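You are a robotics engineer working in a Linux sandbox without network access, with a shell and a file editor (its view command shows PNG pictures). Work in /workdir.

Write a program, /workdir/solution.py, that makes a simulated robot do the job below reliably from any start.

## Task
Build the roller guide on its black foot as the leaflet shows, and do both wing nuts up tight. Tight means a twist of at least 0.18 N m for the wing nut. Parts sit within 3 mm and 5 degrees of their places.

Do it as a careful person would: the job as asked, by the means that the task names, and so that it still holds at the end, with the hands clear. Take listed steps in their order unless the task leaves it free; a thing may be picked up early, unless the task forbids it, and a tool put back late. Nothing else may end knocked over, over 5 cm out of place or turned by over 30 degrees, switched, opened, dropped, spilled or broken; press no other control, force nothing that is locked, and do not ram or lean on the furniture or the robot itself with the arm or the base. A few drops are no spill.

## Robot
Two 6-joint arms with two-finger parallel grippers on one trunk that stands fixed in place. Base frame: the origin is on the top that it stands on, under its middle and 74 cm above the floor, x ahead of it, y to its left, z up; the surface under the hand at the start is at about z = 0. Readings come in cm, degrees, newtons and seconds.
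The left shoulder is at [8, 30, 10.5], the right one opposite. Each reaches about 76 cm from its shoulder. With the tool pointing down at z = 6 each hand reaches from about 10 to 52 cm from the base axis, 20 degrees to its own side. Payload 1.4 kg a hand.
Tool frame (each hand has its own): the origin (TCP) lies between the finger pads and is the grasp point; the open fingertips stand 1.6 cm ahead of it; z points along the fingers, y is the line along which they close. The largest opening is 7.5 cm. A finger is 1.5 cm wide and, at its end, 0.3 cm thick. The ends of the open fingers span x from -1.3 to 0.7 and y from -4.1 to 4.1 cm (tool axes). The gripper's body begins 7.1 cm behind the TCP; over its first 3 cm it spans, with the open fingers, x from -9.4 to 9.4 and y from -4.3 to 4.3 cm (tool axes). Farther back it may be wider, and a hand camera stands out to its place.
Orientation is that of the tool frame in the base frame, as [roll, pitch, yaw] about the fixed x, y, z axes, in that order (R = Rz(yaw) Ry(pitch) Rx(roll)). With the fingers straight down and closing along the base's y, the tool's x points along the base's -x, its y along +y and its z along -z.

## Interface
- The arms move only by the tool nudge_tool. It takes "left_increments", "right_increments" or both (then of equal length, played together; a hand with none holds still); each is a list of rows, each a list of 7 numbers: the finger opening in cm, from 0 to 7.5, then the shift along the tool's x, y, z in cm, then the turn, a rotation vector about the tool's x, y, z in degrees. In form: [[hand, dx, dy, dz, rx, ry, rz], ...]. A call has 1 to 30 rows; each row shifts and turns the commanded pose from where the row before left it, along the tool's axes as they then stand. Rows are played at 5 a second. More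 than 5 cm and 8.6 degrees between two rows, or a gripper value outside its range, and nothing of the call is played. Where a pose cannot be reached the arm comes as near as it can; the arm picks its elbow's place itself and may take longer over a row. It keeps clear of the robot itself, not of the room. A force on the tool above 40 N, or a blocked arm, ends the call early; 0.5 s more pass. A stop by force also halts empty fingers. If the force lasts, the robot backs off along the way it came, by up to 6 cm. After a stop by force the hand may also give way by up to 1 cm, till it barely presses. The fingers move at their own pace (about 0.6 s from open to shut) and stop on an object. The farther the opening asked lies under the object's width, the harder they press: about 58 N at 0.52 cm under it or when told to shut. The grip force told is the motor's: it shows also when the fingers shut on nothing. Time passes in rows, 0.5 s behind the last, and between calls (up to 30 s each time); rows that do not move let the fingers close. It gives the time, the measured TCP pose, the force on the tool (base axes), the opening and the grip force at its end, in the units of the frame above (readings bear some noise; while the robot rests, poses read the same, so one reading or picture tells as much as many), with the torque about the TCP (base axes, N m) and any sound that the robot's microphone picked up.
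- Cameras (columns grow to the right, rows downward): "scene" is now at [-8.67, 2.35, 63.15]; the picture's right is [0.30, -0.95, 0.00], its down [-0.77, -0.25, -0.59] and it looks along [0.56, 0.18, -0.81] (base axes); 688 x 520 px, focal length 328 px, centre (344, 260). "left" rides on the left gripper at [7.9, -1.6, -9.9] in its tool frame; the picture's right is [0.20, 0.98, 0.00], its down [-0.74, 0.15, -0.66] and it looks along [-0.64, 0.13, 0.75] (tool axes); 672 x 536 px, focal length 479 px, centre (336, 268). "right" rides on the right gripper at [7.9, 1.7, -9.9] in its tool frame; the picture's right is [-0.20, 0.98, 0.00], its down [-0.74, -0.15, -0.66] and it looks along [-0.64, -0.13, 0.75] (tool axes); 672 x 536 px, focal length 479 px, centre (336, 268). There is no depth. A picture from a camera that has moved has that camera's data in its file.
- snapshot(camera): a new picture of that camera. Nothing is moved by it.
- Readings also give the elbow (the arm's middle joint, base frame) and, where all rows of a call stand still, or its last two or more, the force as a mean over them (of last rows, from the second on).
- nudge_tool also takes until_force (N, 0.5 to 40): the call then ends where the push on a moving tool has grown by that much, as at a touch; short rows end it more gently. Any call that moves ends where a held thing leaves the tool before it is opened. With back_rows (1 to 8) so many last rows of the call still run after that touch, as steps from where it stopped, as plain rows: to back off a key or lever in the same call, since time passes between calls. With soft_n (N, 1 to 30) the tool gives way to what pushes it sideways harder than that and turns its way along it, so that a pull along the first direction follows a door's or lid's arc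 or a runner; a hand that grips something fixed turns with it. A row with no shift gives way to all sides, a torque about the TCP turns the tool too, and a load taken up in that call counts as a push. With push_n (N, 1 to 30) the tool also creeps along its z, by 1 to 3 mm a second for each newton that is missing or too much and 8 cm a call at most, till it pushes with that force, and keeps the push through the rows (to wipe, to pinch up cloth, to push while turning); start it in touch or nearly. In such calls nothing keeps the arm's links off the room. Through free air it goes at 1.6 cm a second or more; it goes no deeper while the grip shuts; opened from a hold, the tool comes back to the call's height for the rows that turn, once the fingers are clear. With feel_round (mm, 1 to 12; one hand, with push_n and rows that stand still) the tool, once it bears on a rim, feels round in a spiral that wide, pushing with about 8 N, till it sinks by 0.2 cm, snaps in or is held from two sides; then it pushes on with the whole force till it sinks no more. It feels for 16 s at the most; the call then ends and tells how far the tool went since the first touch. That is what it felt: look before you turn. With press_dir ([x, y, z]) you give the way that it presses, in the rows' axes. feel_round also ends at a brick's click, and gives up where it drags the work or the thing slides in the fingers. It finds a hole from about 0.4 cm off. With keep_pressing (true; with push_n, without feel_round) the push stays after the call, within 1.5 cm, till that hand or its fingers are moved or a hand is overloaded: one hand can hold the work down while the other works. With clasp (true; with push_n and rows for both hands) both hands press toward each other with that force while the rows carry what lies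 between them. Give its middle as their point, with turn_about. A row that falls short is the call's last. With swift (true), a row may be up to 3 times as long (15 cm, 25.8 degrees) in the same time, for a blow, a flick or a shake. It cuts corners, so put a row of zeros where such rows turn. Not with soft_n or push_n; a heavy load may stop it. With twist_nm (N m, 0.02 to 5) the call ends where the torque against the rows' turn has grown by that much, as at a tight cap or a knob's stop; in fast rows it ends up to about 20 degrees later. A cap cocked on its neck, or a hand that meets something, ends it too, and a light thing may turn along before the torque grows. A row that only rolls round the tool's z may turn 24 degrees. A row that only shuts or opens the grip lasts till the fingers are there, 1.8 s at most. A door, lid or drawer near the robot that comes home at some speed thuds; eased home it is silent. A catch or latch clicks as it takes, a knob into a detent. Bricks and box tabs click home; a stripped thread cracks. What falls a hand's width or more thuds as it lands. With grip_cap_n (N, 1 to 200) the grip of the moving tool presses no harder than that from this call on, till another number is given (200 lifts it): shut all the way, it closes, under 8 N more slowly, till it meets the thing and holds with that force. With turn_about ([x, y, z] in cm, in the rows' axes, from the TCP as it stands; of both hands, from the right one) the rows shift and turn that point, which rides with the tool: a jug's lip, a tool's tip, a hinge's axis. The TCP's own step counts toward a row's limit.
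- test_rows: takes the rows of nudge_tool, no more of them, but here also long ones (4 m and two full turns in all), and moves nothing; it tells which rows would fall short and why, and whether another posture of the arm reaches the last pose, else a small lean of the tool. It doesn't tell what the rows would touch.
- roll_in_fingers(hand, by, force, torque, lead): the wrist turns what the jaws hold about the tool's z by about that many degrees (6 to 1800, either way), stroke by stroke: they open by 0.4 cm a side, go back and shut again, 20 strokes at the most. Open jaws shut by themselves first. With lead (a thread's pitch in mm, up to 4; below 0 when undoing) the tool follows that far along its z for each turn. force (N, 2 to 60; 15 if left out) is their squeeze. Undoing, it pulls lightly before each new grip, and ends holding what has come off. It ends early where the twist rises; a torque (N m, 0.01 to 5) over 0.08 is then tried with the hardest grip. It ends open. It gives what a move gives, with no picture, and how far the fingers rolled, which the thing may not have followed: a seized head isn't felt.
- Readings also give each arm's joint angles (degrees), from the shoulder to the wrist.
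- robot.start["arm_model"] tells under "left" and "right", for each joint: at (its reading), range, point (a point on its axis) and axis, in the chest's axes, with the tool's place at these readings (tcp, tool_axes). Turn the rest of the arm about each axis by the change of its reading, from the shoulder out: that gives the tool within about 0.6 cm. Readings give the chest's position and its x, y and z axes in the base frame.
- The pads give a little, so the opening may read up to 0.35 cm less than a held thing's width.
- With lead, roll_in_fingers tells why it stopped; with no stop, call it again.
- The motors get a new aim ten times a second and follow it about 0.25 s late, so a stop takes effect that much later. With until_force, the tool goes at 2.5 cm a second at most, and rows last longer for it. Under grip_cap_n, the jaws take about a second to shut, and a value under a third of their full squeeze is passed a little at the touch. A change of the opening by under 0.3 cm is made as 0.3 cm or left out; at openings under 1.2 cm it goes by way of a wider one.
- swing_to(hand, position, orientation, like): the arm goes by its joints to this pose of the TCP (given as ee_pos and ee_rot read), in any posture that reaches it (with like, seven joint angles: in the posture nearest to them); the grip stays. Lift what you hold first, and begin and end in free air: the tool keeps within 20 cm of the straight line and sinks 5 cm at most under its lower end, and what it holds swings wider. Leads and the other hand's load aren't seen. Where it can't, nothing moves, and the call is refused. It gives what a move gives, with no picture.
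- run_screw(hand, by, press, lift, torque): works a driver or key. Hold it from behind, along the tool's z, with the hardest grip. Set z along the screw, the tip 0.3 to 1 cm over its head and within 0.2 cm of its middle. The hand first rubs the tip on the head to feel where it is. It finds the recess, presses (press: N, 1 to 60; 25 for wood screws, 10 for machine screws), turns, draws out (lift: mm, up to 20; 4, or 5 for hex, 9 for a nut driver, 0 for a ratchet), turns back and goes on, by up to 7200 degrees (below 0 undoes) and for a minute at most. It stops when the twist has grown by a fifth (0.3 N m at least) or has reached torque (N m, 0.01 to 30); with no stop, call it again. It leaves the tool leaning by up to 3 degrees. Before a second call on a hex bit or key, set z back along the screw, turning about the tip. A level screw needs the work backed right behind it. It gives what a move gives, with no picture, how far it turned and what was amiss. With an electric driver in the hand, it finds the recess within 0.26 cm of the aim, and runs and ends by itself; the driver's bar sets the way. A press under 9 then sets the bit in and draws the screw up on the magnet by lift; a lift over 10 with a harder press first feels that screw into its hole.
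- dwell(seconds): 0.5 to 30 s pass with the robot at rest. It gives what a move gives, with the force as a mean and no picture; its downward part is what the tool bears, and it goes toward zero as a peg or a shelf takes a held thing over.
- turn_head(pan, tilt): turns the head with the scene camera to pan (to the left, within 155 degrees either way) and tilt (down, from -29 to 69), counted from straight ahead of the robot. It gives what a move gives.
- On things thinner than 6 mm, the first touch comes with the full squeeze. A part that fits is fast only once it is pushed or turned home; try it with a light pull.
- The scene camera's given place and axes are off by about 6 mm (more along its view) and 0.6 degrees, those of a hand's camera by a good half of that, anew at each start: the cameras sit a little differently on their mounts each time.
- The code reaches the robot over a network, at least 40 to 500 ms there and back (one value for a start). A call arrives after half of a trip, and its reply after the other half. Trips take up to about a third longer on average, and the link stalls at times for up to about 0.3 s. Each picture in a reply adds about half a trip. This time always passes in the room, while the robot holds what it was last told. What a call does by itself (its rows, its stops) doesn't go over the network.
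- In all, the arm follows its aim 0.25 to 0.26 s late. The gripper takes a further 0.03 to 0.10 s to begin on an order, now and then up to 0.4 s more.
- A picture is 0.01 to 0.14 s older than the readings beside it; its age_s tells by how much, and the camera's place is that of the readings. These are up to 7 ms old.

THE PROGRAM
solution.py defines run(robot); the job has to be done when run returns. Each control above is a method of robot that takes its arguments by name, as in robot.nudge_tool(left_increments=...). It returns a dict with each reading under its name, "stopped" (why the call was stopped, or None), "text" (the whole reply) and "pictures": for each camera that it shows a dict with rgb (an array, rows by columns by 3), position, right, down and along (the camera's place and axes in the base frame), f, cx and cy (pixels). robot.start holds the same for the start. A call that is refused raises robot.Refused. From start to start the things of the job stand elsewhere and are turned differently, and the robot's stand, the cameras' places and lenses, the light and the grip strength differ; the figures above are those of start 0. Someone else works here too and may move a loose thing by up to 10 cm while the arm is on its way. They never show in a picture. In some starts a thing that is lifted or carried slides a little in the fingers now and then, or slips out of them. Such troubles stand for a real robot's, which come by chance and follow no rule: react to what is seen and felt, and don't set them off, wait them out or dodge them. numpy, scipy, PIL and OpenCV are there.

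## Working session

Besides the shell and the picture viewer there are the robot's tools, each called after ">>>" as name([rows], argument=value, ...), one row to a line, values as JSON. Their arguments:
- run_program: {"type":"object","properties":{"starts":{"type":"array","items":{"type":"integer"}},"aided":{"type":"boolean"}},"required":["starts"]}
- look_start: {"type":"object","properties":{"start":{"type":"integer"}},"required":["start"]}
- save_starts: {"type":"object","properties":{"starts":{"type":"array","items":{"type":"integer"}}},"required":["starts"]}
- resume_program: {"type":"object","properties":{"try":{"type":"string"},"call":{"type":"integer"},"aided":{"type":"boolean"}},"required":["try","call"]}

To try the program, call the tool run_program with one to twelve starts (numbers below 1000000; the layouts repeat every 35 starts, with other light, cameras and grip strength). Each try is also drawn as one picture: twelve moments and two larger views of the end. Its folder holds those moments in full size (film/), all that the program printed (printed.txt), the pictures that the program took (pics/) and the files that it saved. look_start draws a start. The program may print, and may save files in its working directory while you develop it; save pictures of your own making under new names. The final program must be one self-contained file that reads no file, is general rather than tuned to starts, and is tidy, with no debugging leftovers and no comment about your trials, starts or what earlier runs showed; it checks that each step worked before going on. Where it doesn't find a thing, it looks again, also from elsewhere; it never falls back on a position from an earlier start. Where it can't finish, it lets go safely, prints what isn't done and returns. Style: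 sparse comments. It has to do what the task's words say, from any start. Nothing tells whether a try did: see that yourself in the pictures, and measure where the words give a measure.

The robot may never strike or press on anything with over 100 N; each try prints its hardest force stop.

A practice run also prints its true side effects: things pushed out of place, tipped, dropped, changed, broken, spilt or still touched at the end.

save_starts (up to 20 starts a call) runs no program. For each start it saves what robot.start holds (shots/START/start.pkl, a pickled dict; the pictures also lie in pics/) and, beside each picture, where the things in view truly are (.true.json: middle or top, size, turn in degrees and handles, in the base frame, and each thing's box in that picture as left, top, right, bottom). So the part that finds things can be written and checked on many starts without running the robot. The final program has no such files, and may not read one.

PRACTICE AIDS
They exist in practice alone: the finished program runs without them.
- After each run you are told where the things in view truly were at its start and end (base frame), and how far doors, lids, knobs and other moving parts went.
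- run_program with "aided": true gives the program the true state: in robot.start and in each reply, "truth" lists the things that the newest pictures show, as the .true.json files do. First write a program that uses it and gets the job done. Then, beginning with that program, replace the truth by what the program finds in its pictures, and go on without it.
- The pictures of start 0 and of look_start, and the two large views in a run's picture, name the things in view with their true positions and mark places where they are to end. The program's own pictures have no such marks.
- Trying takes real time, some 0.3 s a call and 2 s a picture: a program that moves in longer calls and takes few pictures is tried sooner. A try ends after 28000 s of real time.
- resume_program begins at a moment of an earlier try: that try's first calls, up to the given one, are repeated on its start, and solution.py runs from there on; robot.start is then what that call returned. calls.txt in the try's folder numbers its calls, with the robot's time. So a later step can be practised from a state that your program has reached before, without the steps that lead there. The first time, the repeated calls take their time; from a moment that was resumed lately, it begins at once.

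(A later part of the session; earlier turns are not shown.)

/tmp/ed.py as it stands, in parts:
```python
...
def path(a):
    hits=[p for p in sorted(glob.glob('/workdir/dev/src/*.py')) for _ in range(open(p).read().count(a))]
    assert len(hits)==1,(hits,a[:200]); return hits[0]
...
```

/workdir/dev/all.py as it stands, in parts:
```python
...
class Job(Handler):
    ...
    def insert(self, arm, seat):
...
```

>>> run_program(starts=[105,106,107,108,109,110,111,112,113,114,115,116])

```text
start 105: the program ran to its end; ended at 1787 s after 745 calls; force stops 0; side effects: none; picture: runs/039_start105/film.png
truly, at the start (base frame, cm): guide foot middle [40.3, 23.3, 3.4], turned -135.0 degrees; guide roller middle [31.9, -16.1, 1.3], turned 147.0 degrees; steel axle middle [72.0, 31.2, 3.1], turned -140.0 degrees; thrust washer middle [53.9, 38.8, 1.9], turned -131.0 degrees; bronze bush middle [31.3, 27.6, 1.4], turned -86.0 degrees; guide roller middle [23.0, -7.2, 1.3], turned -165.0 degrees; steel axle middle [68.6, 28.3, 3.1], turned -140.0 degrees; thrust washer middle [50.6, 35.0, 1.9], turned -131.0 degrees; bronze bush middle [63.6, 33.3, 0.7], turned -131.0 degrees; guide roller middle [32.1, -1.3, 1.3], turned -90.0 degrees; top rail middle [23.5, 34.5, 0.6], turned 4.0 degrees; spacer middle [46.3, 14.6, 1.6], turned -37.0 degrees; spacer middle [51.2, 20.8, 1.6], turned -23.0 degrees; wing nut middle [13.5, 1.6, 0.9], turned -50.0 degrees; bush board middle [56.1, 36.8, 1.0], turned -131.0 degrees; spacer board middle [27.9, 6.0, 0.9], turned -135.0 degrees
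truly, at the end (base frame, cm): guide foot middle [39.6, 23.8, 3.4], turned -137.0 degrees; steel axle middle [39.6, 23.8, 3.1], turned -165.0 degrees; guide roller middle [36.9, 21.3, 3.2], turned -110.0 degrees; steel axle middle [42.2, 26.2, 3.1], turned -135.0 degrees; guide roller middle [39.5, 23.8, 3.2], turned -47.0 degrees; steel axle middle [36.9, 21.3, 3.1], turned 178.0 degrees; guide roller middle [42.1, 26.2, 3.2], turned 14.0 degrees; top rail middle [39.6, 23.8, 5.4], turned 43.0 degrees; spacer middle [35.0, 19.4, 3.2], turned -12.0 degrees; wing nut middle [35.0, 19.4, 6.8], turned 17.0 degrees; wing nut middle [44.1, 28.1, 6.8], turned -142.0 degrees; collet chuck middle [-47.2, -54.0, 7.1], turned -135.0 degrees
Setback: the nut is not between the fingers
A nut holds against 0.61 N m.
A nut holds against 0.57 N m.
A nut holds against 0.61 N m.
A nut holds against 0.61 N m.
The guide is built and both nuts are tight.

start 106: the program ran to its end; ended at 1355 s after 694 calls; force stops 0; side effects: none; picture: runs/039_start106/film.png
truly, at the start (base frame, cm): guide foot middle [33.6, 28.8, 3.4], turned -69.0 degrees; steel axle middle [49.3, 51.9, 3.1], turned -83.0 degrees; thrust washer middle [32.8, 54.1, 1.9], turned -91.0 degrees; bronze bush middle [48.1, 23.5, 1.4], turned 39.0 degrees; guide roller middle [25.9, -7.0, 1.3], turned -50.0 degrees; steel axle middle [49.8, 47.4, 3.1], turned -83.0 degrees; thrust washer middle [32.7, 49.1, 1.9], turned -91.0 degrees; bronze bush middle [24.7, 56.0, 1.4], turned -134.0 degrees; guide roller middle [24.2, 9.9, 1.3], turned 67.0 degrees; steel axle middle [50.3, 43.0, 3.1], turned -83.0 degrees; thrust washer middle [32.6, 44.1, 1.9], turned -91.0 degrees; guide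 roller middle [44.1, 18.6, 1.3], turned -80.0 degrees; top rail middle [55.9, -3.3, 0.6], turned -5.0 degrees; spacer middle [28.0, 14.4, 1.6], turned 13.0 degrees; spacer middle [40.9, 6.6, 1.6], turned -78.0 degrees; wing nut middle [20.7, -13.8, 0.9], turned -164.0 degrees
truly, at the end (base frame, cm): guide foot middle [33.2, 28.8, 3.4], turned -68.0 degrees; steel axle middle [31.9, 32.2, 3.1], turned -173.0 degrees; guide roller middle [31.9, 32.2, 3.2], turned -68.0 degrees; guide roller middle [34.5, 25.5, 3.2], turned 59.0 degrees; steel axle middle [33.2, 28.8, 3.1], turned -113.0 degrees; guide roller middle [33.2, 28.8, 3.2], turned -133.0 degrees; top rail middle [33.2, 28.9, 5.4], turned -68.0 degrees; wing nut middle [30.9, 34.7, 6.8], turned 51.0 degrees; collet chuck middle [17.6, -88.0, 7.1], turned -90.0 degrees
Setback: no bush was seen
A nut holds against 0.57 N m.
A nut holds against 0.73 N m.
A nut holds against 0.70 N m.
A nut holds against 0.66 N m.
The guide is built and both nuts are tight.

start 107: the program ran to its end; ended at 1377 s after 696 calls; force stops 0; side effects: none; picture: runs/039_start107/film.png
truly, at the start (base frame, cm): guide foot middle [38.6, 12.3, 3.4], turned 84.0 degrees; steel axle middle [48.6, 37.2, 3.1], turned -104.0 degrees; thrust washer middle [31.4, 42.8, 1.9], turned -119.0 degrees; bronze bush middle [49.0, 11.5, 1.4], turned -98.0 degrees; guide roller middle [46.8, -36.0, 1.3], turned -10.0 degrees; steel axle middle [47.5, 32.8, 3.1], turned -104.0 degrees; thrust washer middle [29.0, 38.4, 1.9], turned -119.0 degrees; bronze bush middle [20.1, 21.4, 1.4], turned 117.0 degrees; guide roller middle [29.4, -14.2, 1.3], turned 95.0 degrees; steel axle middle [46.5, 28.5, 3.1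], turned -104.0 degrees; thrust washer middle [26.5, 34.1, 1.9], turned -119.0 degrees; bronze bush middle [21.7, 1.0, 1.4], turned 59.0 degrees; guide roller middle [13.3, -15.0, 1.3], turned -101.0 degrees; top rail middle [34.7, -23.2, 0.6], turned -166.0 degrees; spacer middle [27.6, -1.4, 1.6], turned 27.0 degrees; spacer middle [24.8, 9.3, 1.6], turned 15.0 degrees
truly, at the end (base frame, cm): guide foot middle [38.7, 12.5, 3.4], turned 78.0 degrees; steel axle middle [39.5, 16.0, 3.1], turned 153.0 degrees; guide roller middle [39.4, 16.0, 3.2], turned 68.0 degrees; steel axle middle [38.7, 12.5, 3.1], turned -132.0 degrees; guide roller middle [38.7, 12.5, 3.2], turned 39.0 degrees; guide roller middle [37.9, 9.0, 3.2], turned 140.0 degrees; top rail middle [38.7, 12.5, 5.4], turned -102.0 degrees; spacer middle [40.0, 18.7, 3.2], turned 29.0 degrees; spacer middle [37.4, 6.3, 3.2], turned -13.0 degrees; wing nut middle [40.0, 18.7, 6.8], turned -159.0 degrees; wing nut middle [37.3, 6.4, 6.8], turned -8.0 degrees
A nut holds against 0.58 N m.
A nut holds against 0.56 N m.
A nut holds against 0.56 N m.
A nut holds against 0.59 N m.
The guide is built and both nuts are tight.

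start 108: the program ran to its end; ended at 1543 s after 735 calls; force stops 0; side effects: none; picture: runs/039_start108/film.png
truly, at the start (base frame, cm): guide foot middle [15.4, 9.0, 3.4], turned -117.0 degrees; steel axle middle [41.1, 37.5, 3.1], turned -101.0 degrees; thrust washer middle [19.6, 48.1, 1.9], turned -109.0 degrees; guide roller middle [21.2, -14.9, 1.3], turned -56.0 degrees; steel axle middle [40.2, 33.1, 3.1], turned -101.0 degrees; bronze bush middle [45.8, 20.5, 1.4], turned 126.0 degrees; guide roller middle [26.8, 12.1, 1.3], turned 44.0 degrees; steel axle middle [39.3, 28.7, 3.1], turned -101.0 degrees; bronze bush middle [18.7, 27.1, 1.4], turned -170.0 degrees; guide roller middle [33.7, 13.8, 1.3], turned -65.0 degrees; top rail middle [38.9, -7.3, 0.6], turned -99.0 degrees; spacer middle [26.5, -19.9, 1.6], turned -77.0 degrees; spacer middle [41.8, -19.7, 1.6], turned -77.0 degrees; wing nut middle [40.7, 11.7, 0.9], turned -94.0 degrees; wing nut middle [15.1, -8.6, 0.9], turned 22.0 degrees; axle stand middle [40.2, 33.1, 1.1], turned -101.0 degrees
truly, at the end (base frame, cm): guide foot middle [16.8, 8.8, 3.4], turned -131.0 degrees; steel axle middle [19.2, 11.5, 3.1], turned 125.0 degrees; thrust washer middle [19.1, 11.5, 1.8], turned 65.0 degrees; guide roller middle [9.0, 15.5, 1.3], turned -115.0 degrees; steel axle middle [16.8, 8.7, 3.1], turned -176.0 degrees; bronze bush middle [19.1, 11.5, 3.3], turned 125.0 degrees; guide roller middle [14.5, 6.0, 3.2], turned -10.0 degrees; steel axle middle [14.5, 6.0, 3.1], turned -46.0 degrees; guide roller middle [16.8, 8.7, 3.2], turned -144.0 degrees; top rail middle [16.8, 8.7, 5.4], turned -131.0 degrees; spacer middle [21.0, 13.5, 3.2], turned -11.0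 degrees; wing nut middle [12.7, 4.0, 6.8], turned -60.0 degrees; wing nut middle [20.9, 13.5, 6.8], turned 162.0 degrees; bush board middle [20.9, 42.4, 1.0], turned -109.0 degrees
Setback: no spacer where one was expected
Setback: no spacer where one was expected
Setback: no rail where one was expected
Setback: the rail is not at its seat
Setback: no rail where one was expected
Setback: no nut where one was expected
A nut holds against 0.57 N m.
A nut holds against 0.58 N m.
A nut holds against 0.53 N m.
A nut holds against 0.63 N m.
The guide is built and both nuts are tight.

start 109: the program ran to its end; ended at 644 s after 230 calls; force stops 0; side effects: none; picture: runs/039_start109/film.png
truly, at the start (base frame, cm): guide foot middle [29.5, 25.0, 3.4], turned -171.0 degrees; steel axle middle [42.7, 44.4, 3.1], turned -64.0 degrees; thrust washer middle [23.7, 44.7, 1.9], turned -84.0 degrees; bronze bush middle [33.5, 14.1, 1.4], turned 171.0 degrees; guide roller middle [25.6, 12.9, 1.3], turned -20.0 degrees; steel axle middle [44.7, 40.3, 3.1], turned -64.0 degrees; thrust washer middle [24.2, 39.8, 1.9], turned -84.0 degrees; bronze bush middle [32.7, 44.4, 2.2], turned -3.0 degrees; guide roller middle [51.2, -25.1, 1.3], turned 162.0 degrees; steel axle middle [46.7, 36.3, 3.1], turned -64.0 degrees; thrust washer middle [24.7, 34.8, 1.9], turned -84.0 degrees; bronze bush middle [39.7, 16.9, 1.4], turned 82.0 degrees; guide roller middle [28.8, -2.5, 1.3], turned -77.0 degrees; top rail middle [46.1, 11.4, 0.6], turned -90.0 degrees; spacer middle [36.0, 8.5, 1.6], turned -92.0 degrees; spacer middle [35.1, 3.6, 1.6], turned 17.0 degrees
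truly, at the end (base frame, cm): steel axle middle [42.7, 44.4, 3.1], turned -64.0 degrees; guide roller middle [25.6, 12.9, 1.3], turned -20.0 degrees; steel axle middle [44.7, 40.3, 3.1], turned -64.0 degrees; guide roller middle [51.2, -25.1, 1.3], turned 162.0 degrees; steel axle middle [46.7, 36.3, 3.1], turned -64.0 degrees; guide roller middle [28.8, -2.5, 1.3], turned -77.0 degrees; spacer middle [36.0, 8.5, 1.6], turned -92.0 degrees; spacer middle [35.1, 3.6, 1.6], turned 17.0 degrees; wing nut middle [25.3, -29.2, 0.9], turned -145.0 degrees; wing nut middle [41.6, -26.7, 0.9], turned 112.0 degrees
Setback: no way to take the axle
Setback: no way to take the axle
Setback: no way to take the axle
Setback: no way to take the axle
Setback: no way to take the axle
Setback: no way to take the axle
Setback: no way to take the axle
Setback: no way to take the axle
Setback: no way to take the axle
Setback: the foot is not where it was seen
Setback: no way to take the axle
Giving up: no way to take the axle
Not done: fit the axle at -3.6 cm along the foot; fit the axle at +0.0 cm along the foot; fit the axle at +3.6 cm along the foot; fit the washer at -3.6 cm along the foot; fit the washer at +0.0 cm along the foot; fit the washer at +3.6 cm along the foot; fit the bush at -3.6 cm along the foot; fit the bush at +0.0 cm along the foot; fit the bush at +3.6 cm along the foot; fit the roller at -3.6 cm along the foot; fit the roller at +0.0 cm along the foot; fit the roller at +3.6 cm along the foot; fit the spacer at -6.3 cm along the foot; fit the spacer at +6.3 cm along the foot; fit the rail at +0.0 cm along the foot; fit the nut at -6.3 cm along the foot; fit the nut at +6.3 cm along the foot

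start 110: the program ran to its end; ended at 1396 s after 702 calls; force stops 0; side effects: none; picture: runs/039_start110/film.png
truly, at the start (base frame, cm): guide foot middle [26.7, 16.8, 3.4], turned 74.0 degrees; guide roller middle [24.7, -2.8, 1.3], turned 36.0 degrees; steel axle middle [43.8, 44.6, 3.1], turned -69.0 degrees; thrust washer middle [26.4, 36.0, 1.9], turned -87.0 degrees; bronze bush middle [45.8, 19.3, 1.4], turned 0.0 degrees; guide roller middle [22.6, -10.0, 1.3], turned 40.0 degrees; steel axle middle [45.4, 40.4, 3.1], turned -69.0 degrees; thrust washer middle [26.6, 31.0, 1.9], turned -87.0 degrees; bronze bush middle [44.7, 12.6, 1.4], turned 59.0 degrees; guide roller middle [41.7, -10.4, 1.3], turned 10.0 degrees; top rail middle [51.4, -22.1, 0.6], turned -133.0 degrees; spacer middle [49.1, 7.6, 1.6], turned -64.0 degrees; spacer middle [46.1, -7.1, 1.6], turned 128.0 degrees; wing nut middle [49.6, 12.6, 0.9], turned -80.0 degrees; wing nut middle [37.3, 5.6, 0.9], turned -92.0 degrees; bush board middle [29.4, 36.1, 1.0], turned -87.0 degrees
truly, at the end (base frame, cm): guide foot middle [28.9, 14.8, 3.4], turned 48.0 degrees; guide roller middle [26.5, 12.2, 3.2], turned -22.0 degrees; steel axle middle [28.9, 14.8, 3.1], turned -148.0 degrees; guide roller middle [28.9, 14.8, 3.2], turned -17.0 degrees; steel axle middle [31.3, 17.5, 3.1], turned 167.0 degrees; guide roller middle [31.3, 17.5, 3.2], turned -84.0 degrees; top rail middle [28.9, 14.8, 5.4], turned -133.0 degrees; spacer middle [24.7, 10.1, 3.2], turned -123.0 degrees; spacer middle [33.2, 19.5, 3.2], turned 102.0 degrees; wing nut middle [33.2, 19.5, 6.8], turned -11.0 degrees; wing nut middle [24.7, 10.2, 6.8], turned -38.0 degrees
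Setback: no bush was seen
A nut holds against 0.45 N m.
A nut holds against 0.69 N m.
A nut holds against 0.56 N m.
A nut holds against 0.69 N m.
The guide is built and both nuts are tight.

start 111: the program ran to its end; ended at 1285 s after 682 calls; force stops 0; side effects: none; picture: runs/039_start111/film.png
truly, at the start (base frame, cm): guide foot middle [31.6, 19.5, 3.4], turned 98.0 degrees; steel axle middle [49.2, 43.0, 3.1], turned -113.0 degrees; bronze bush middle [23.8, 51.3, 1.4], turned -16.0 degrees; guide roller middle [44.2, -20.6, 1.3], turned 167.0 degrees; thrust washer middle [30.6, 43.3, 1.9], turned -79.0 degrees; bronze bush middle [34.1, 6.8, 1.4], turned -73.0 degrees; guide roller middle [35.9, -19.9, 1.3], turned 103.0 degrees; steel axle middle [45.6, 34.8, 3.1], turned -113.0 degrees; thrust washer middle [31.5, 38.4, 1.9], turned -79.0 degrees; bronze bush middle [52.3, 21.1, 1.4], turned 88.0 degrees; guide roller middle [28.4, 0.0, 1.3], turned 92.0 degrees; top rail middle [46.9, 2.3, 0.6], turned -71.0 degrees; spacer middle [17.3, -25.7, 1.6], turned 64.0 degrees; spacer middle [13.3, 10.7, 1.6], turned 54.0 degrees; wing nut middle [7.4, 13.7, 0.9], turned 126.0 degrees; wing nut middle [20.3, -21.2, 0.9], turned 143.0 degrees
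truly, at the end (base frame, cm): guide foot middle [31.0, 19.9, 3.4], turned 98.0 degrees; steel axle middle [30.5, 23.4, 3.1], turned 143.0 degrees; guide roller middle [30.5, 23.4, 3.2], turned 129.0 degrees; steel axle middle [31.0, 19.9, 3.1], turned -157.0 degrees; guide roller middle [31.0, 19.9, 3.2], turned 98.0 degrees; guide roller middle [31.5, 16.3, 3.2], turned 83.0 degrees; top rail middle [31.0, 19.9, 5.4], turned -82.0 degrees; spacer middle [30.2, 26.1, 3.2], turned 177.0 degrees; spacer middle [31.9, 13.6, 3.2], turned 60.0 degrees; wing nut middle [31.9, 13.7, 6.8], turned -173.0 degrees; wing nut middle [30.2, 26.1, 6.8], turned -152.0 degrees
A nut holds against 0.75 N m.
A nut holds against 0.63 N m.
A nut holds against 0.74 N m.
A nut holds against 0.74 N m.
The guide is built and both nuts are tight.

start 112: the program ran to its end; ended at 1588 s after 731 calls; force stops 0; side effects: none; picture: runs/039_start112/film.png
truly, at the start (base frame, cm): guide foot middle [31.6, 19.8, 3.4], turned 92.0 degrees; steel axle middle [43.9, 38.2, 3.1], turned -79.0 degrees; bronze bush middle [35.2, 5.6, 1.4], turned 169.0 degrees; guide roller middle [21.1, 17.1, 1.3], turned 74.0 degrees; steel axle middle [44.8, 33.8, 3.1], turned -79.0 degrees; guide roller middle [16.7, -13.4, 1.3], turned -79.0 degrees; steel axle middle [45.7, 29.3, 3.1], turned -79.0 degrees; thrust washer middle [21.1, 34.1, 1.9], turned -93.0 degrees; bronze bush middle [30.3, 2.3, 1.4], turned -120.0 degrees; guide roller middle [21.8, -20.3, 1.3], turned -59.0 degrees; top rail middle [51.6, -16.6, 0.6], turned 128.0 degrees; spacer middle [28.7, -20.1, 1.6], turned 95.0 degrees; spacer middle [43.0, 2.2, 1.6], turned -134.0 degrees; wing nut middle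 [9.8, 0.9, 0.9], turned -7.0 degrees; wing nut middle [19.3, 4.4, 0.9], turned 133.0 degrees; axle stand middle [44.8, 33.8, 1.1], turned -79.0 degrees
truly, at the end (base frame, cm): guide foot middle [31.8, 19.9, 3.4], turned 87.0 degrees; steel axle middle [31.8, 19.9, 3.1], turned -109.0 degrees; guide roller middle [31.6, 16.3, 3.2], turned 26.0 degrees; steel axle middle [32.0, 23.5, 3.1], turned -168.0 degrees; guide roller middle [31.8, 19.9, 3.2], turned -98.0 degrees; guide roller middle [32.0, 23.5, 3.2], turned -64.0 degrees; top rail middle [31.8, 19.8, 5.4], turned -93.0 degrees; spacer middle [32.2, 26.2, 3.2], turned 143.0 degrees; spacer middle [31.5, 13.6, 3.2], turned -137.0 degrees; wing nut middle [32.2, 26.2, 6.8], turned 29.0 degrees; wing nut middle [31.4, 13.6, 6.8], turned 174.0 degrees; bush board middle [24.3, 39.0, 1.0], turned -94.0 degrees
Setback: no bush where one was expected
A nut holds against 0.65 N m.
A nut holds against 0.59 N m.
A nut holds against 0.61 N m.
A nut holds against 0.58 N m.
The guide is built and both nuts are tight.

start 113: the program ran to its end; ended at 1533 s after 706 calls; force stops 0; side effects: none; picture: runs/039_start113/film.png
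truly, at the start (base frame, cm): guide foot middle [39.9, 23.2, 3.4], turned 167.0 degrees; steel axle middle [42.0, 51.5, 3.1], turned -71.0 degrees; thrust washer middle [25.9, 50.0, 1.9], turned -112.0 degrees; bronze bush middle [33.4, 61.6, 1.4], turned -84.0 degrees; guide roller middle [28.1, 3.6, 1.3], turned -52.0 degrees; steel axle middle [43.5, 47.3, 3.1], turned -71.0 degrees; thrust washer middle [24.0, 45.4, 1.9], turned -112.0 degrees; bronze bush middle [42.6, 36.2, 1.4], turned -65.0 degrees; guide roller middle [18.3, 12.2, 1.3], turned 83.0 degrees; thrust washer middle [22.2, 40.7, 1.9], turned -112.0 degrees; bronze bush middle [29.0, 59.5, 1.4], turned -18.0 degrees; guide roller middle [27.6, -11.7, 1.3], turned 46.0 degrees; top rail middle [39.5, 10.8, 0.6], turned 11.0 degrees; spacer middle [22.2, 28.6, 1.6], turned -52.0 degrees; spacer middle [20.2, -11.0, 1.6], turned 130.0 degrees; wing nut middle [28.2, 11.1, 0.9], turned 43.0 degrees
truly, at the end (base frame, cm): guide foot middle [39.1, 23.5, 3.4], turned 167.0 degrees; guide roller middle [39.1, 23.5, 3.2], turned -23.0 degrees; guide roller middle [42.6, 22.7, 3.2], turned 144.0 degrees; guide roller middle [35.6, 24.4, 3.2], turned 91.0 degrees; top rail middle [39.1, 23.6, 5.4], turned -14.0 degrees; spacer middle [33.0, 25.0, 3.2], turned -155.0 degrees; wing nut middle [33.0, 25.0, 6.8], turned 27.0 degrees; collet chuck middle [17.6, -93.0, 7.1], turned -90.0 degrees; bush board middle [26.8, 44.2, 1.0], turned -112.0 degrees
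Setback: no bush was seen
A nut holds against 0.57 N m.
A nut holds against 0.59 N m.
A nut holds against 0.89 N m.
A nut holds against 0.61 N m.
The guide is built and both nuts are tight.

start 114: the program ran to its end; ended at 1286 s after 687 calls; force stops 0; side effects: none; picture: runs/039_start114/film.png
truly, at the start (base frame, cm): guide foot middle [27.7, 2.5, 3.4], turned 144.0 degrees; steel axle middle [41.6, 38.9, 3.1], turned -86.0 degrees; thrust washer middle [25.9, 36.0, 1.9], turned -90.0 degrees; bronze bush middle [42.1, 17.9, 1.4], turned 68.0 degrees; guide roller middle [12.3, 10.1, 1.3], turned -177.0 degrees; steel axle middle [41.9, 34.4, 3.1], turned -86.0 degrees; thrust washer middle [25.9, 31.0, 1.9], turned -90.0 degrees; bronze bush middle [42.4, 9.2, 1.4], turned -174.0 degrees; guide roller middle [38.4, -29.2, 1.3], turned -146.0 degrees; steel axle middle [42.3, 29.9, 3.1], turned -86.0 degrees; thrust washer middle [25.8, 26.0, 1.9], turned -90.0 degrees; bronze bush middle [32.2, 19.2, 1.4], turned 103.0 degrees; guide roller middle [29.4, -14.8, 1.3], turned 137.0 degrees; top rail middle [35.0, -42.6, 0.6], turned -161.0 degrees; spacer middle [42.1, -14.9, 1.6], turned 78.0 degrees; spacer middle [46.5, 2.2, 1.6], turned -126.0 degrees
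truly, at the end (base frame, cm): guide foot middle [26.9, 1.7, 3.4], turned 139.0 degrees; guide roller middle [29.6, -0.7, 3.2], turned -147.0 degrees; guide roller middle [24.2, 4.0, 3.2], turned -7.0 degrees; guide roller middle [26.9, 1.7, 3.2], turned 140.0 degrees; top rail middle [26.9, 1.7, 5.4], turned -41.0 degrees; wing nut middle [31.7, -2.4, 6.8], turned 75.0 degrees; wing nut middle [22.2, 5.8, 6.8], turned 95.0 degrees
Setback: no nut where one was expected
A nut holds against 0.76 N m.
A nut holds against 0.56 N m.
A nut holds against 0.57 N m.
A nut holds against 0.66 N m.
The guide is built and both nuts are tight.

start 115: the program ran to its end; ended at 1339 s after 678 calls; force stops 0; side effects: none; picture: runs/039_start115/film.png
truly, at the start (base frame, cm): guide foot middle [19.6, 10.4, 3.4], turned -146.0 degrees; steel axle middle [53.7, 14.0, 3.1], turned -146.0 degrees; thrust washer middle [43.6, 27.4, 1.9], turned -132.0 degrees; bronze bush middle [26.2, 35.0, 1.4], turned -123.0 degrees; guide roller middle [43.0, -1.2, 1.3], turned -74.0 degrees; steel axle middle [50.0, 11.4, 3.1], turned -146.0 degrees; thrust washer middle [40.3, 23.7, 1.9], turned -132.0 degrees; bronze bush middle [28.3, -1.1, 1.4], turned 146.0 degrees; guide roller middle [33.9, 6.1, 1.3], turned -87.0 degrees; steel axle middle [46.3, 8.9, 3.1], turned -146.0 degrees; thrust washer middle [36.9, 20.0, 1.9], turned -132.0 degrees; bronze bush middle [50.7, 29.0, 1.4], turned 28.0 degrees; guide roller middle [11.6, -9.3, 1.3], turned 47.0 degrees; top rail middle [23.2, -32.7, 0.6], turned 166.0 degrees; spacer middle [26.4, -20.2, 1.6], turned -29.0 degrees; spacer middle [37.0, -13.7, 1.6], turned -142.0 degrees
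truly, at the end (base frame, cm): guide foot middle [19.3, 10.2, 3.4], turned -148.0 degrees; steel axle middle [16.3, 8.3, 3.1], turned 167.0 degrees; guide roller middle [16.3, 8.4, 3.2], turned -163.0 degrees; steel axle middle [19.3, 10.2, 3.1], turned -174.0 degrees; guide roller middle [19.3, 10.2, 3.2], turned -55.0 degrees; top rail middle [19.3, 10.2, 5.4], turned -148.0 degrees; wing nut middle [24.6, 13.6, 6.8], turned -4.0 degrees; wing nut middle [14.0, 6.9, 6.8], turned -85.0 degrees
A nut holds against 0.65 N m.
A nut holds against 0.72 N m.
A nut holds against 0.63 N m.
A nut holds against 0.55 N m.
The guide is built and both nuts are tight.

start 116: the program ran to its end; ended at 1517 s after 767 calls; force stops 0; side effects: none; picture: runs/039_start116/film.png
truly, at the start (base frame, cm): guide foot middle [20.4, 12.2, 3.4], turned 128.0 degrees; steel axle middle [39.3, 40.5, 3.1], turned -78.0 degrees; bronze bush middle [38.4, 24.9, 1.4], turned -52.0 degrees; guide roller middle [14.3, -17.1, 1.3], turned 52.0 degrees; steel axle middle [40.2, 36.1, 3.1], turned -78.0 degrees; guide roller middle [39.8, 10.7, 1.3], turned 51.0 degrees; steel axle middle [41.2, 31.7, 3.1], turned -78.0 degrees; thrust washer middle [22.7, 34.6, 1.9], turned -107.0 degrees; bronze bush middle [36.9, 17.2, 1.4], turned 127.0 degrees; guide roller middle [54.4, -13.3, 1.3], turned -15.0 degrees; top rail middle [39.0, -11.2, 0.6], turned -89.0 degrees; spacer middle [44.5, -20.5, 1.6], turned -122.0 degrees; spacer middle [45.0, 2.2, 1.6], turned 63.0 degrees; wing nut middle [38.4, 4.3, 0.9], turned -51.0 degrees; wing nut middle [28.2, -29.8, 0.9], turned 132.0 degrees; axle stand middle [40.2, 36.1, 1.1], turned -78.0 degrees
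truly, at the end (base frame, cm): guide foot middle [20.5, 12.2, 3.4], turned 118.0 degrees; steel axle middle [18.8, 15.4, 3.1], turned -136.0 degrees; guide roller middle [18.7, 15.4, 3.2], turned 19.0 degrees; steel axle middle [20.5, 12.2, 3.1], turned -86.0 degrees; guide roller middle [22.2, 9.1, 3.2], turned 51.0 degrees; steel axle middle [22.2, 9.1, 3.1], turned -138.0 degrees; guide roller middle [20.5, 12.2, 3.2], turned 30.0 degrees; top rail middle [20.5, 12.2, 5.4], turned -62.0 degrees; spacer middle [17.5, 17.8, 3.2], turned -62.0 degrees; spacer middle [23.5, 6.7, 3.2], turned 76.0 degrees; wing nut middle [23.4, 6.7, 6.8], turned 88.0 degrees; wing nut middle [17.5, 17.8, 6.8], turned -8.0 degrees
Setback: no roller where one was expected
Setback: no roller was seen
A nut holds against 0.58 N m.
A nut holds against 0.62 N m.
A nut holds against 0.59 N m.
A nut holds against 0.65 N m.
The guide is built and both nuts are tight.
```

```bash
cd /workdir; ls runs/039_start108 | head; head -c 1200 runs/039_start108/calls.txt; ls runs/039_start108/pics | head -20; ls runs/039_start108/pics | wc -l; cat dev/replay.py
```

```text
calls.txt
film
film.png
pics
printed.txt
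solution.py
1 1.6 s swing_to
2 6.5 s nudge_tool
3 11.0 s nudge_tool
4 11.8 s swing_to
5 16.5 s nudge_tool
6 21.1 s nudge_tool
7 22.5 s turn_head
8 22.5 s snapshot
9 24.1 s turn_head
10 24.2 s snapshot
11 25.8 s turn_head
12 25.9 s snapshot
13 42.8 s nudge_tool
14 46.5 s nudge_tool
15 46.6 s snapshot
16 49.4 s nudge_tool
17 49.4 s snapshot
18 52.1 s nudge_tool
19 52.1 s snapshot
20 55.6 s nudge_tool
21 55.6 s snapshot
22 60.7 s nudge_tool
23 60.8 s snapshot
24 63.4 s nudge_tool
25 63.4 s snapshot
26 65.6 s nudge_tool
27 65.7 s snapshot
28 72.3 s nudge_tool
29 72.6 s snapshot
30 76.9 s nudge_tool
31 76.9 s snapshot
32 80.6 s nudge_tool
33 80.6 s snapshot
34 81.6 s nudge_tool
35 83.6 s nudge_tool
36 83.7 s snapshot
37 88.2 s nudge_tool
38 88.3 s snapshot
39 90.4 s nudge_tool
40 92.3 s nudge_tool
41 92.4 s snapshot
42 94.6 s nudge_tool
43 96.6 s nudge_tool
44 98.6 s nudge_tool
45 100.5 s nudge_tool
46 102.5 s nudge_tool
47 104.4 s nudge_tool
48 106.4 s nudge_tool
49 109.2 s nudge_tool
50 110.9 s nudge_tool
51 111.0 s snapshot
52 112.0 s nudge_tool
53 114.0 s nudge_tool
54 114.1 s snapshot
55 119.0 s nudge_tool
56 119.0 s snapshot
57 123.3 s nudge_tool
58 123.3 s snapshot
59 126.1 s nudge_tool
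60 1000_left.json
000_left.png
000_right.json
000_right.png
000_scene.json
000_scene.png
011_scene.json
011_scene.png
013_scene.json
013_scene.png
015_scene.json
015_scene.png
019_left.json
019_left.png
022_left.json
022_left.png
024_left.json
024_left.png
027_left.json
027_left.png
396
"""Replays a run's logged replies through the code that made it."""
import glob,sys,pickle,os
src=os.environ.get('SRC','/workdir/dev/src')
from lib import *
exec(compile(''.join(open(f).read() for f in sorted(glob.glob(src+'/*.py'))),src+'/all','exec'))
exec(open('/workdir/dev/debug.py').read())
for _k, _v in list(globals().items()):
    if isinstance(_v, type): setattr(sys.modules['job'], _k, _v)
class End(Exception):pass
class Replay:
    class Refused(Exception):pass
    def __init__(s,run,stop=10**9):
        s.L,P=loadrun(run); s.start=s.L[0]; s.n=0; s.files={p['n']:p['file'] for p in P}; s.truth=s.start.get('truth'); s.stop=stop; s.time=0
    def __getattr__(s,name):
        if name.startswith('__'): raise AttributeError
        def call(**kw):
            if s.n+1>=min(len(s.L),s.stop+1): raise End
            s.n+=1; d=s.L[s.n]
            if d['call']!=name: print('DIVERGED',s.n,name,d['call']); raise End
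            if 'refused' in d: raise s.Refused(d['refused'])
            if d.get('truth'): s.truth=d['truth']
            return dict(d,pictures={c:dict(p,rgb=rgb(s.files[s.n])) for c,p in d['pictures'].items()})
        return call
class P_(pickle.Pickler):
    def persistent_id(s,o): return 'robot' if isinstance(o,Replay) else None
def dumps(o):
    import io; b=io.BytesIO(); P_(b).dump(o); return b.getvalue()
def loads(b):
    import io,lib; return lib._U(io.BytesIO(b)).load()
```

View /workdir/runs/039_start108/film.png

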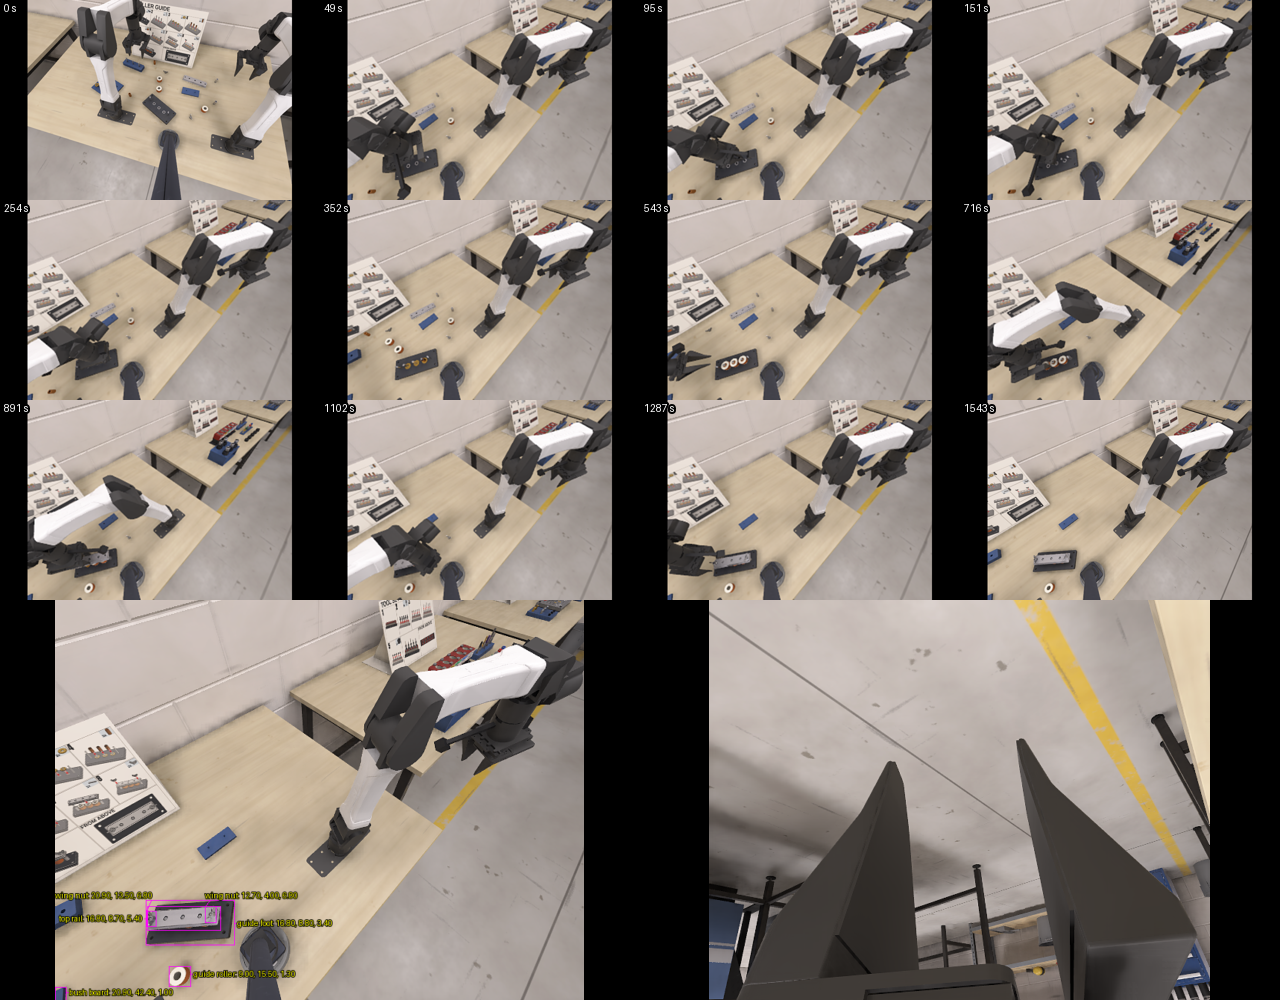

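```bash
cd /workdir; cat runs/039_start108/printed.txt; python - <<'EOF'
import glob,sys
sys.path.insert(0,'dev')
L=[l.split() for l in open('runs/039_start108/calls.txt')]
snaps=[(int(l[0]),float(l[1])) for l in L if l[3]=='snapshot']
fs=sorted((f for f in glob.glob('runs/039_start108/pics/*.png') if '/000_' not in f),key=lambda f:int(f.split('/')[-1].split('_')[0]))
print(len(snaps),len(fs))
for (n,t),f in zip(snaps,fs):
    if 540<t<1000: print(n,t,f.split('/')[-1],end=' | ')
EOF
cat dev/mont.py
```

```text
Setback: no spacer where one was expected
Setback: no spacer where one was expected
Setback: no rail where one was expected
Setback: the rail is not at its seat
Setback: no rail where one was expected
Setback: no nut where one was expected
A nut holds against 0.57 N m.
A nut holds against 0.58 N m.
A nut holds against 0.53 N m.
A nut holds against 0.63 N m.
The guide is built and both nuts are tight.
195 195
296 543.5 337_left.png | 302 568.7 343_right.png | 304 571.4 345_right.png | 306 574.1 348_right.png | 308 578.0 350_right.png | 310 580.6 352_right.png | 312 582.9 354_right.png | 315 592.1 357_right.png | 317 599.7 359_right.png | 320 609.6 363_right.png | 322 613.7 365_right.png | 325 616.8 368_right.png | 327 621.7 370_right.png | 329 624.0 372_right.png | 335 635.1 378_right.png | 338 638.4 382_right.png | 340 642.8 384_right.png | 342 646.1 386_right.png | 345 649.2 389_right.png | 347 654.1 391_right.png | 349 656.4 393_right.png | 358 674.4 403_right.png | 361 677.7 406_right.png | 363 691.6 408_right.png | 365 715.8 411_right.png | 367 737.8 413_right.png | 369 740.8 415_right.png | 371 744.0 417_right.png | 374 748.2 420_right.png | 376 750.6 422_right.png | 378 753.3 424_right.png | 386 768.9 433_right.png | 389 772.2 436_right.png | 391 776.4 438_right.png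 | 393 781.9 440_right.png | 395 786.6 442_right.png | 400 806.5 448_left.png | 402 811.9 450_left.png | 404 817.2 452_left.png | 406 845.2 455_left.png | 412 871.0 461_right.png | 414 875.0 463_right.png | 417 878.5 466_right.png | 419 882.8 468_right.png | 421 885.1 470_right.png | 427 895.9 477_right.png | 430 899.2 480_right.png | 434 947.0 485_left.png | 436 952.2 487_left.png | 438 956.4 489_left.png | 441 959.7 492_left.png | 443 965.3 494_left.png | 445 967.6 496_left.png | 454 989.6 505_left.png | import sys
from PIL import Image, ImageDraw
def mont(files,out,cols=3,scale=1.0,labels=None):
    ims=[Image.open(f).convert('RGB') if isinstance(f,str) else Image.fromarray(f) for f in files]
    w=int(max(i.width for i in ims)*scale);h=int(max(i.height for i in ims)*scale)
    rows=(len(ims)+cols-1)//cols
    M=Image.new('RGB',(w*cols,h*rows))
    for k,i in enumerate(ims):
        j=i.resize((int(i.width*scale),int(i.height*scale)),Image.LANCZOS)
        ImageDraw.Draw(j).text((3,3),str(labels[k]) if labels else (files[k][-22:] if isinstance(files[k],str) else str(k)),fill=(255,0,255))
        M.paste(j,(w*(k%cols),h*(k//cols)))
    M.save(out)
if __name__=='__main__':
    mont(sys.argv[4:],sys.argv[1],int(sys.argv[2]),float(sys.argv[3]))
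```

```bash
cd /workdir; P=runs/039_start108/pics; python dev/mont.py /tmp/m.png 5 0.5 $(for n in 393_right 403_right 406_right 408_right 411_right 413_right 415_right 417_right 420_right 422_right 424_right 433_right 436_right 438_right 440_right 442_right 448_left 450_left 452_left 455_left 461_right 463_right 466_right 468_right 470_right; do echo $P/$n.png; done)
```

```text
(no output)
```

View /tmp/m.png

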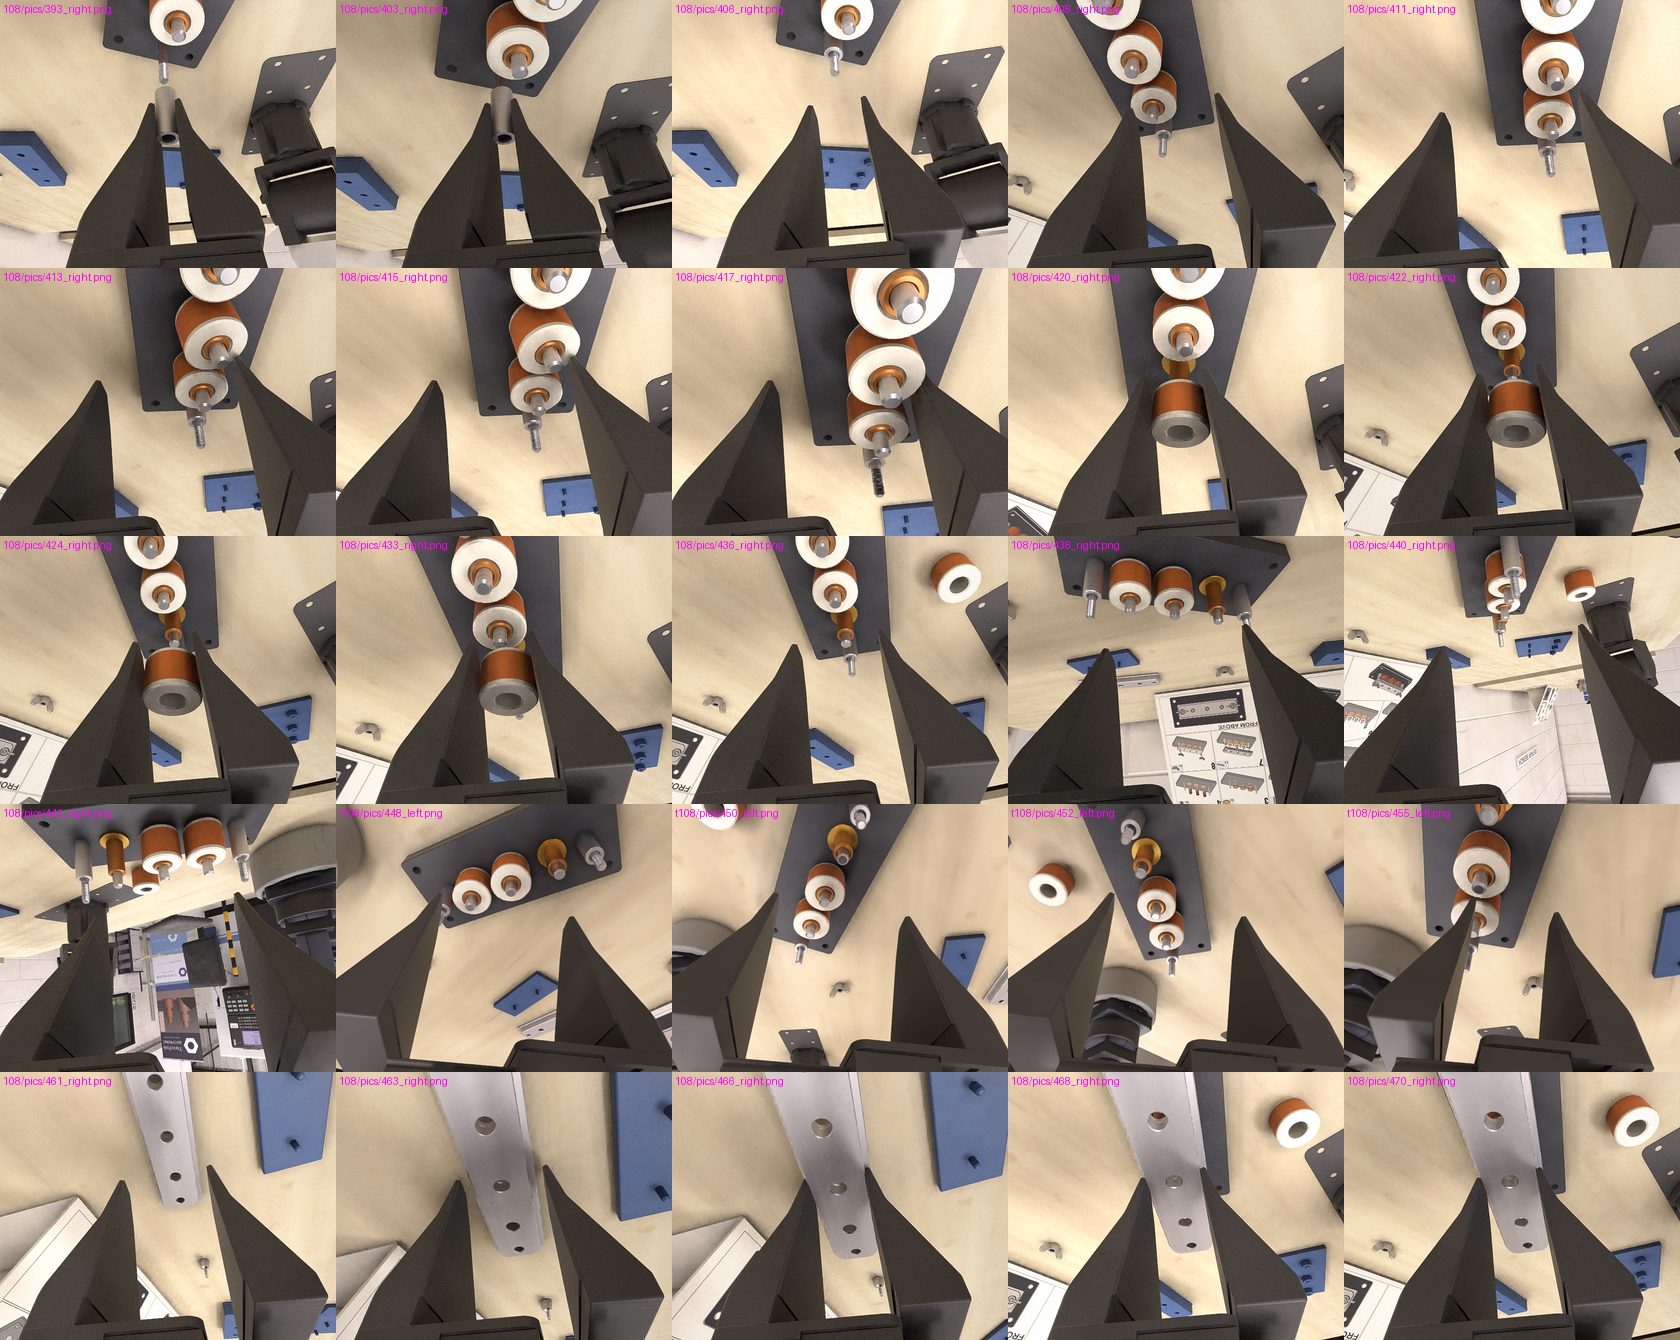

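>>> save_starts(starts=[108,109])

```text
shots/108: start.pkl, pics/000_scene.true.json, pics/000_right.true.json, pics/000_left.true.json
shots/109: start.pkl, pics/000_scene.true.json, pics/000_right.true.json, pics/000_left.true.json
```

```bash
cd /workdir; P=runs/039_start109/pics; ls $P/*.png | head -24 | xargs -n1 basename | tr '\n' ' '; python dev/mont.py /tmp/m.png 4 0.6 $(ls $P/*.png | sed -n 4,19p); cat dev/t81.py
```

```text
000_left.png 000_right.png 000_scene.png 011_scene.png 013_scene.png 015_scene.png 018_left.png 020_left.png 023_left.png 026_left.png 028_left.png 031_left.png 033_left.png 036_left.png 039_left.png 042_left.png 045_left.png 048_left.png 050_left.png 053_left.png 055_left.png 058_left.png 060_left.png 063_left.png """offline survey of runs against the true layouts"""
from replay import *
import replay,time
replay.say=lambda *a:None
A=pickle.load(open('/workdir/dev/layouts.pkl','rb'))
class Loose(Replay):
    def __getattr__(s,name):
        if name.startswith('__'): raise AttributeError
        def call(**kw):
            if name=='snapshot' or name=='turn_head':
                while s.L[s.n+1]['call']!=name: s.n+=1
                s.n+=1
            d=s.L[s.n]
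            return dict(d,pictures={c:dict(p,rgb=rgb(s.files[s.n])) for c,p in d['pictures'].items()})
        return call
for run in sys.argv[1:]:
    R=Loose(run); j=Job(R); s=int(run.split('start')[-1]); t=time.time()
    d=next(d for d in R.L if d['call']=='turn_head')
    for a in j.arms: a.note(dict(d,stopped=None))
    j.park=lambda a:None
    j.survey()
    T=[(NAMES[k],np.array(t['centre'])) for k,L in A[s%35].items() for t in L]
    B=[b for b in j.bodies if b.kind in GRIPS or b.kind=='foot']
    miss=[(k,p[:2].round()) for k,p in T if not any(b.kind==k and norm(b.middle()-p)<3 for b in B)]
    extra=[(b.kind,b.middle()[:2].round(),round(b.trust,2)) for b in B if b.trust>GUESSED and not any(b.kind==k and norm(b.middle()-p)<3 for k,p in T)]
    print(run.split('/')[-1],'%.0fs'%(time.time()-t),'missed',miss,'extra',extra,flush=True)
```

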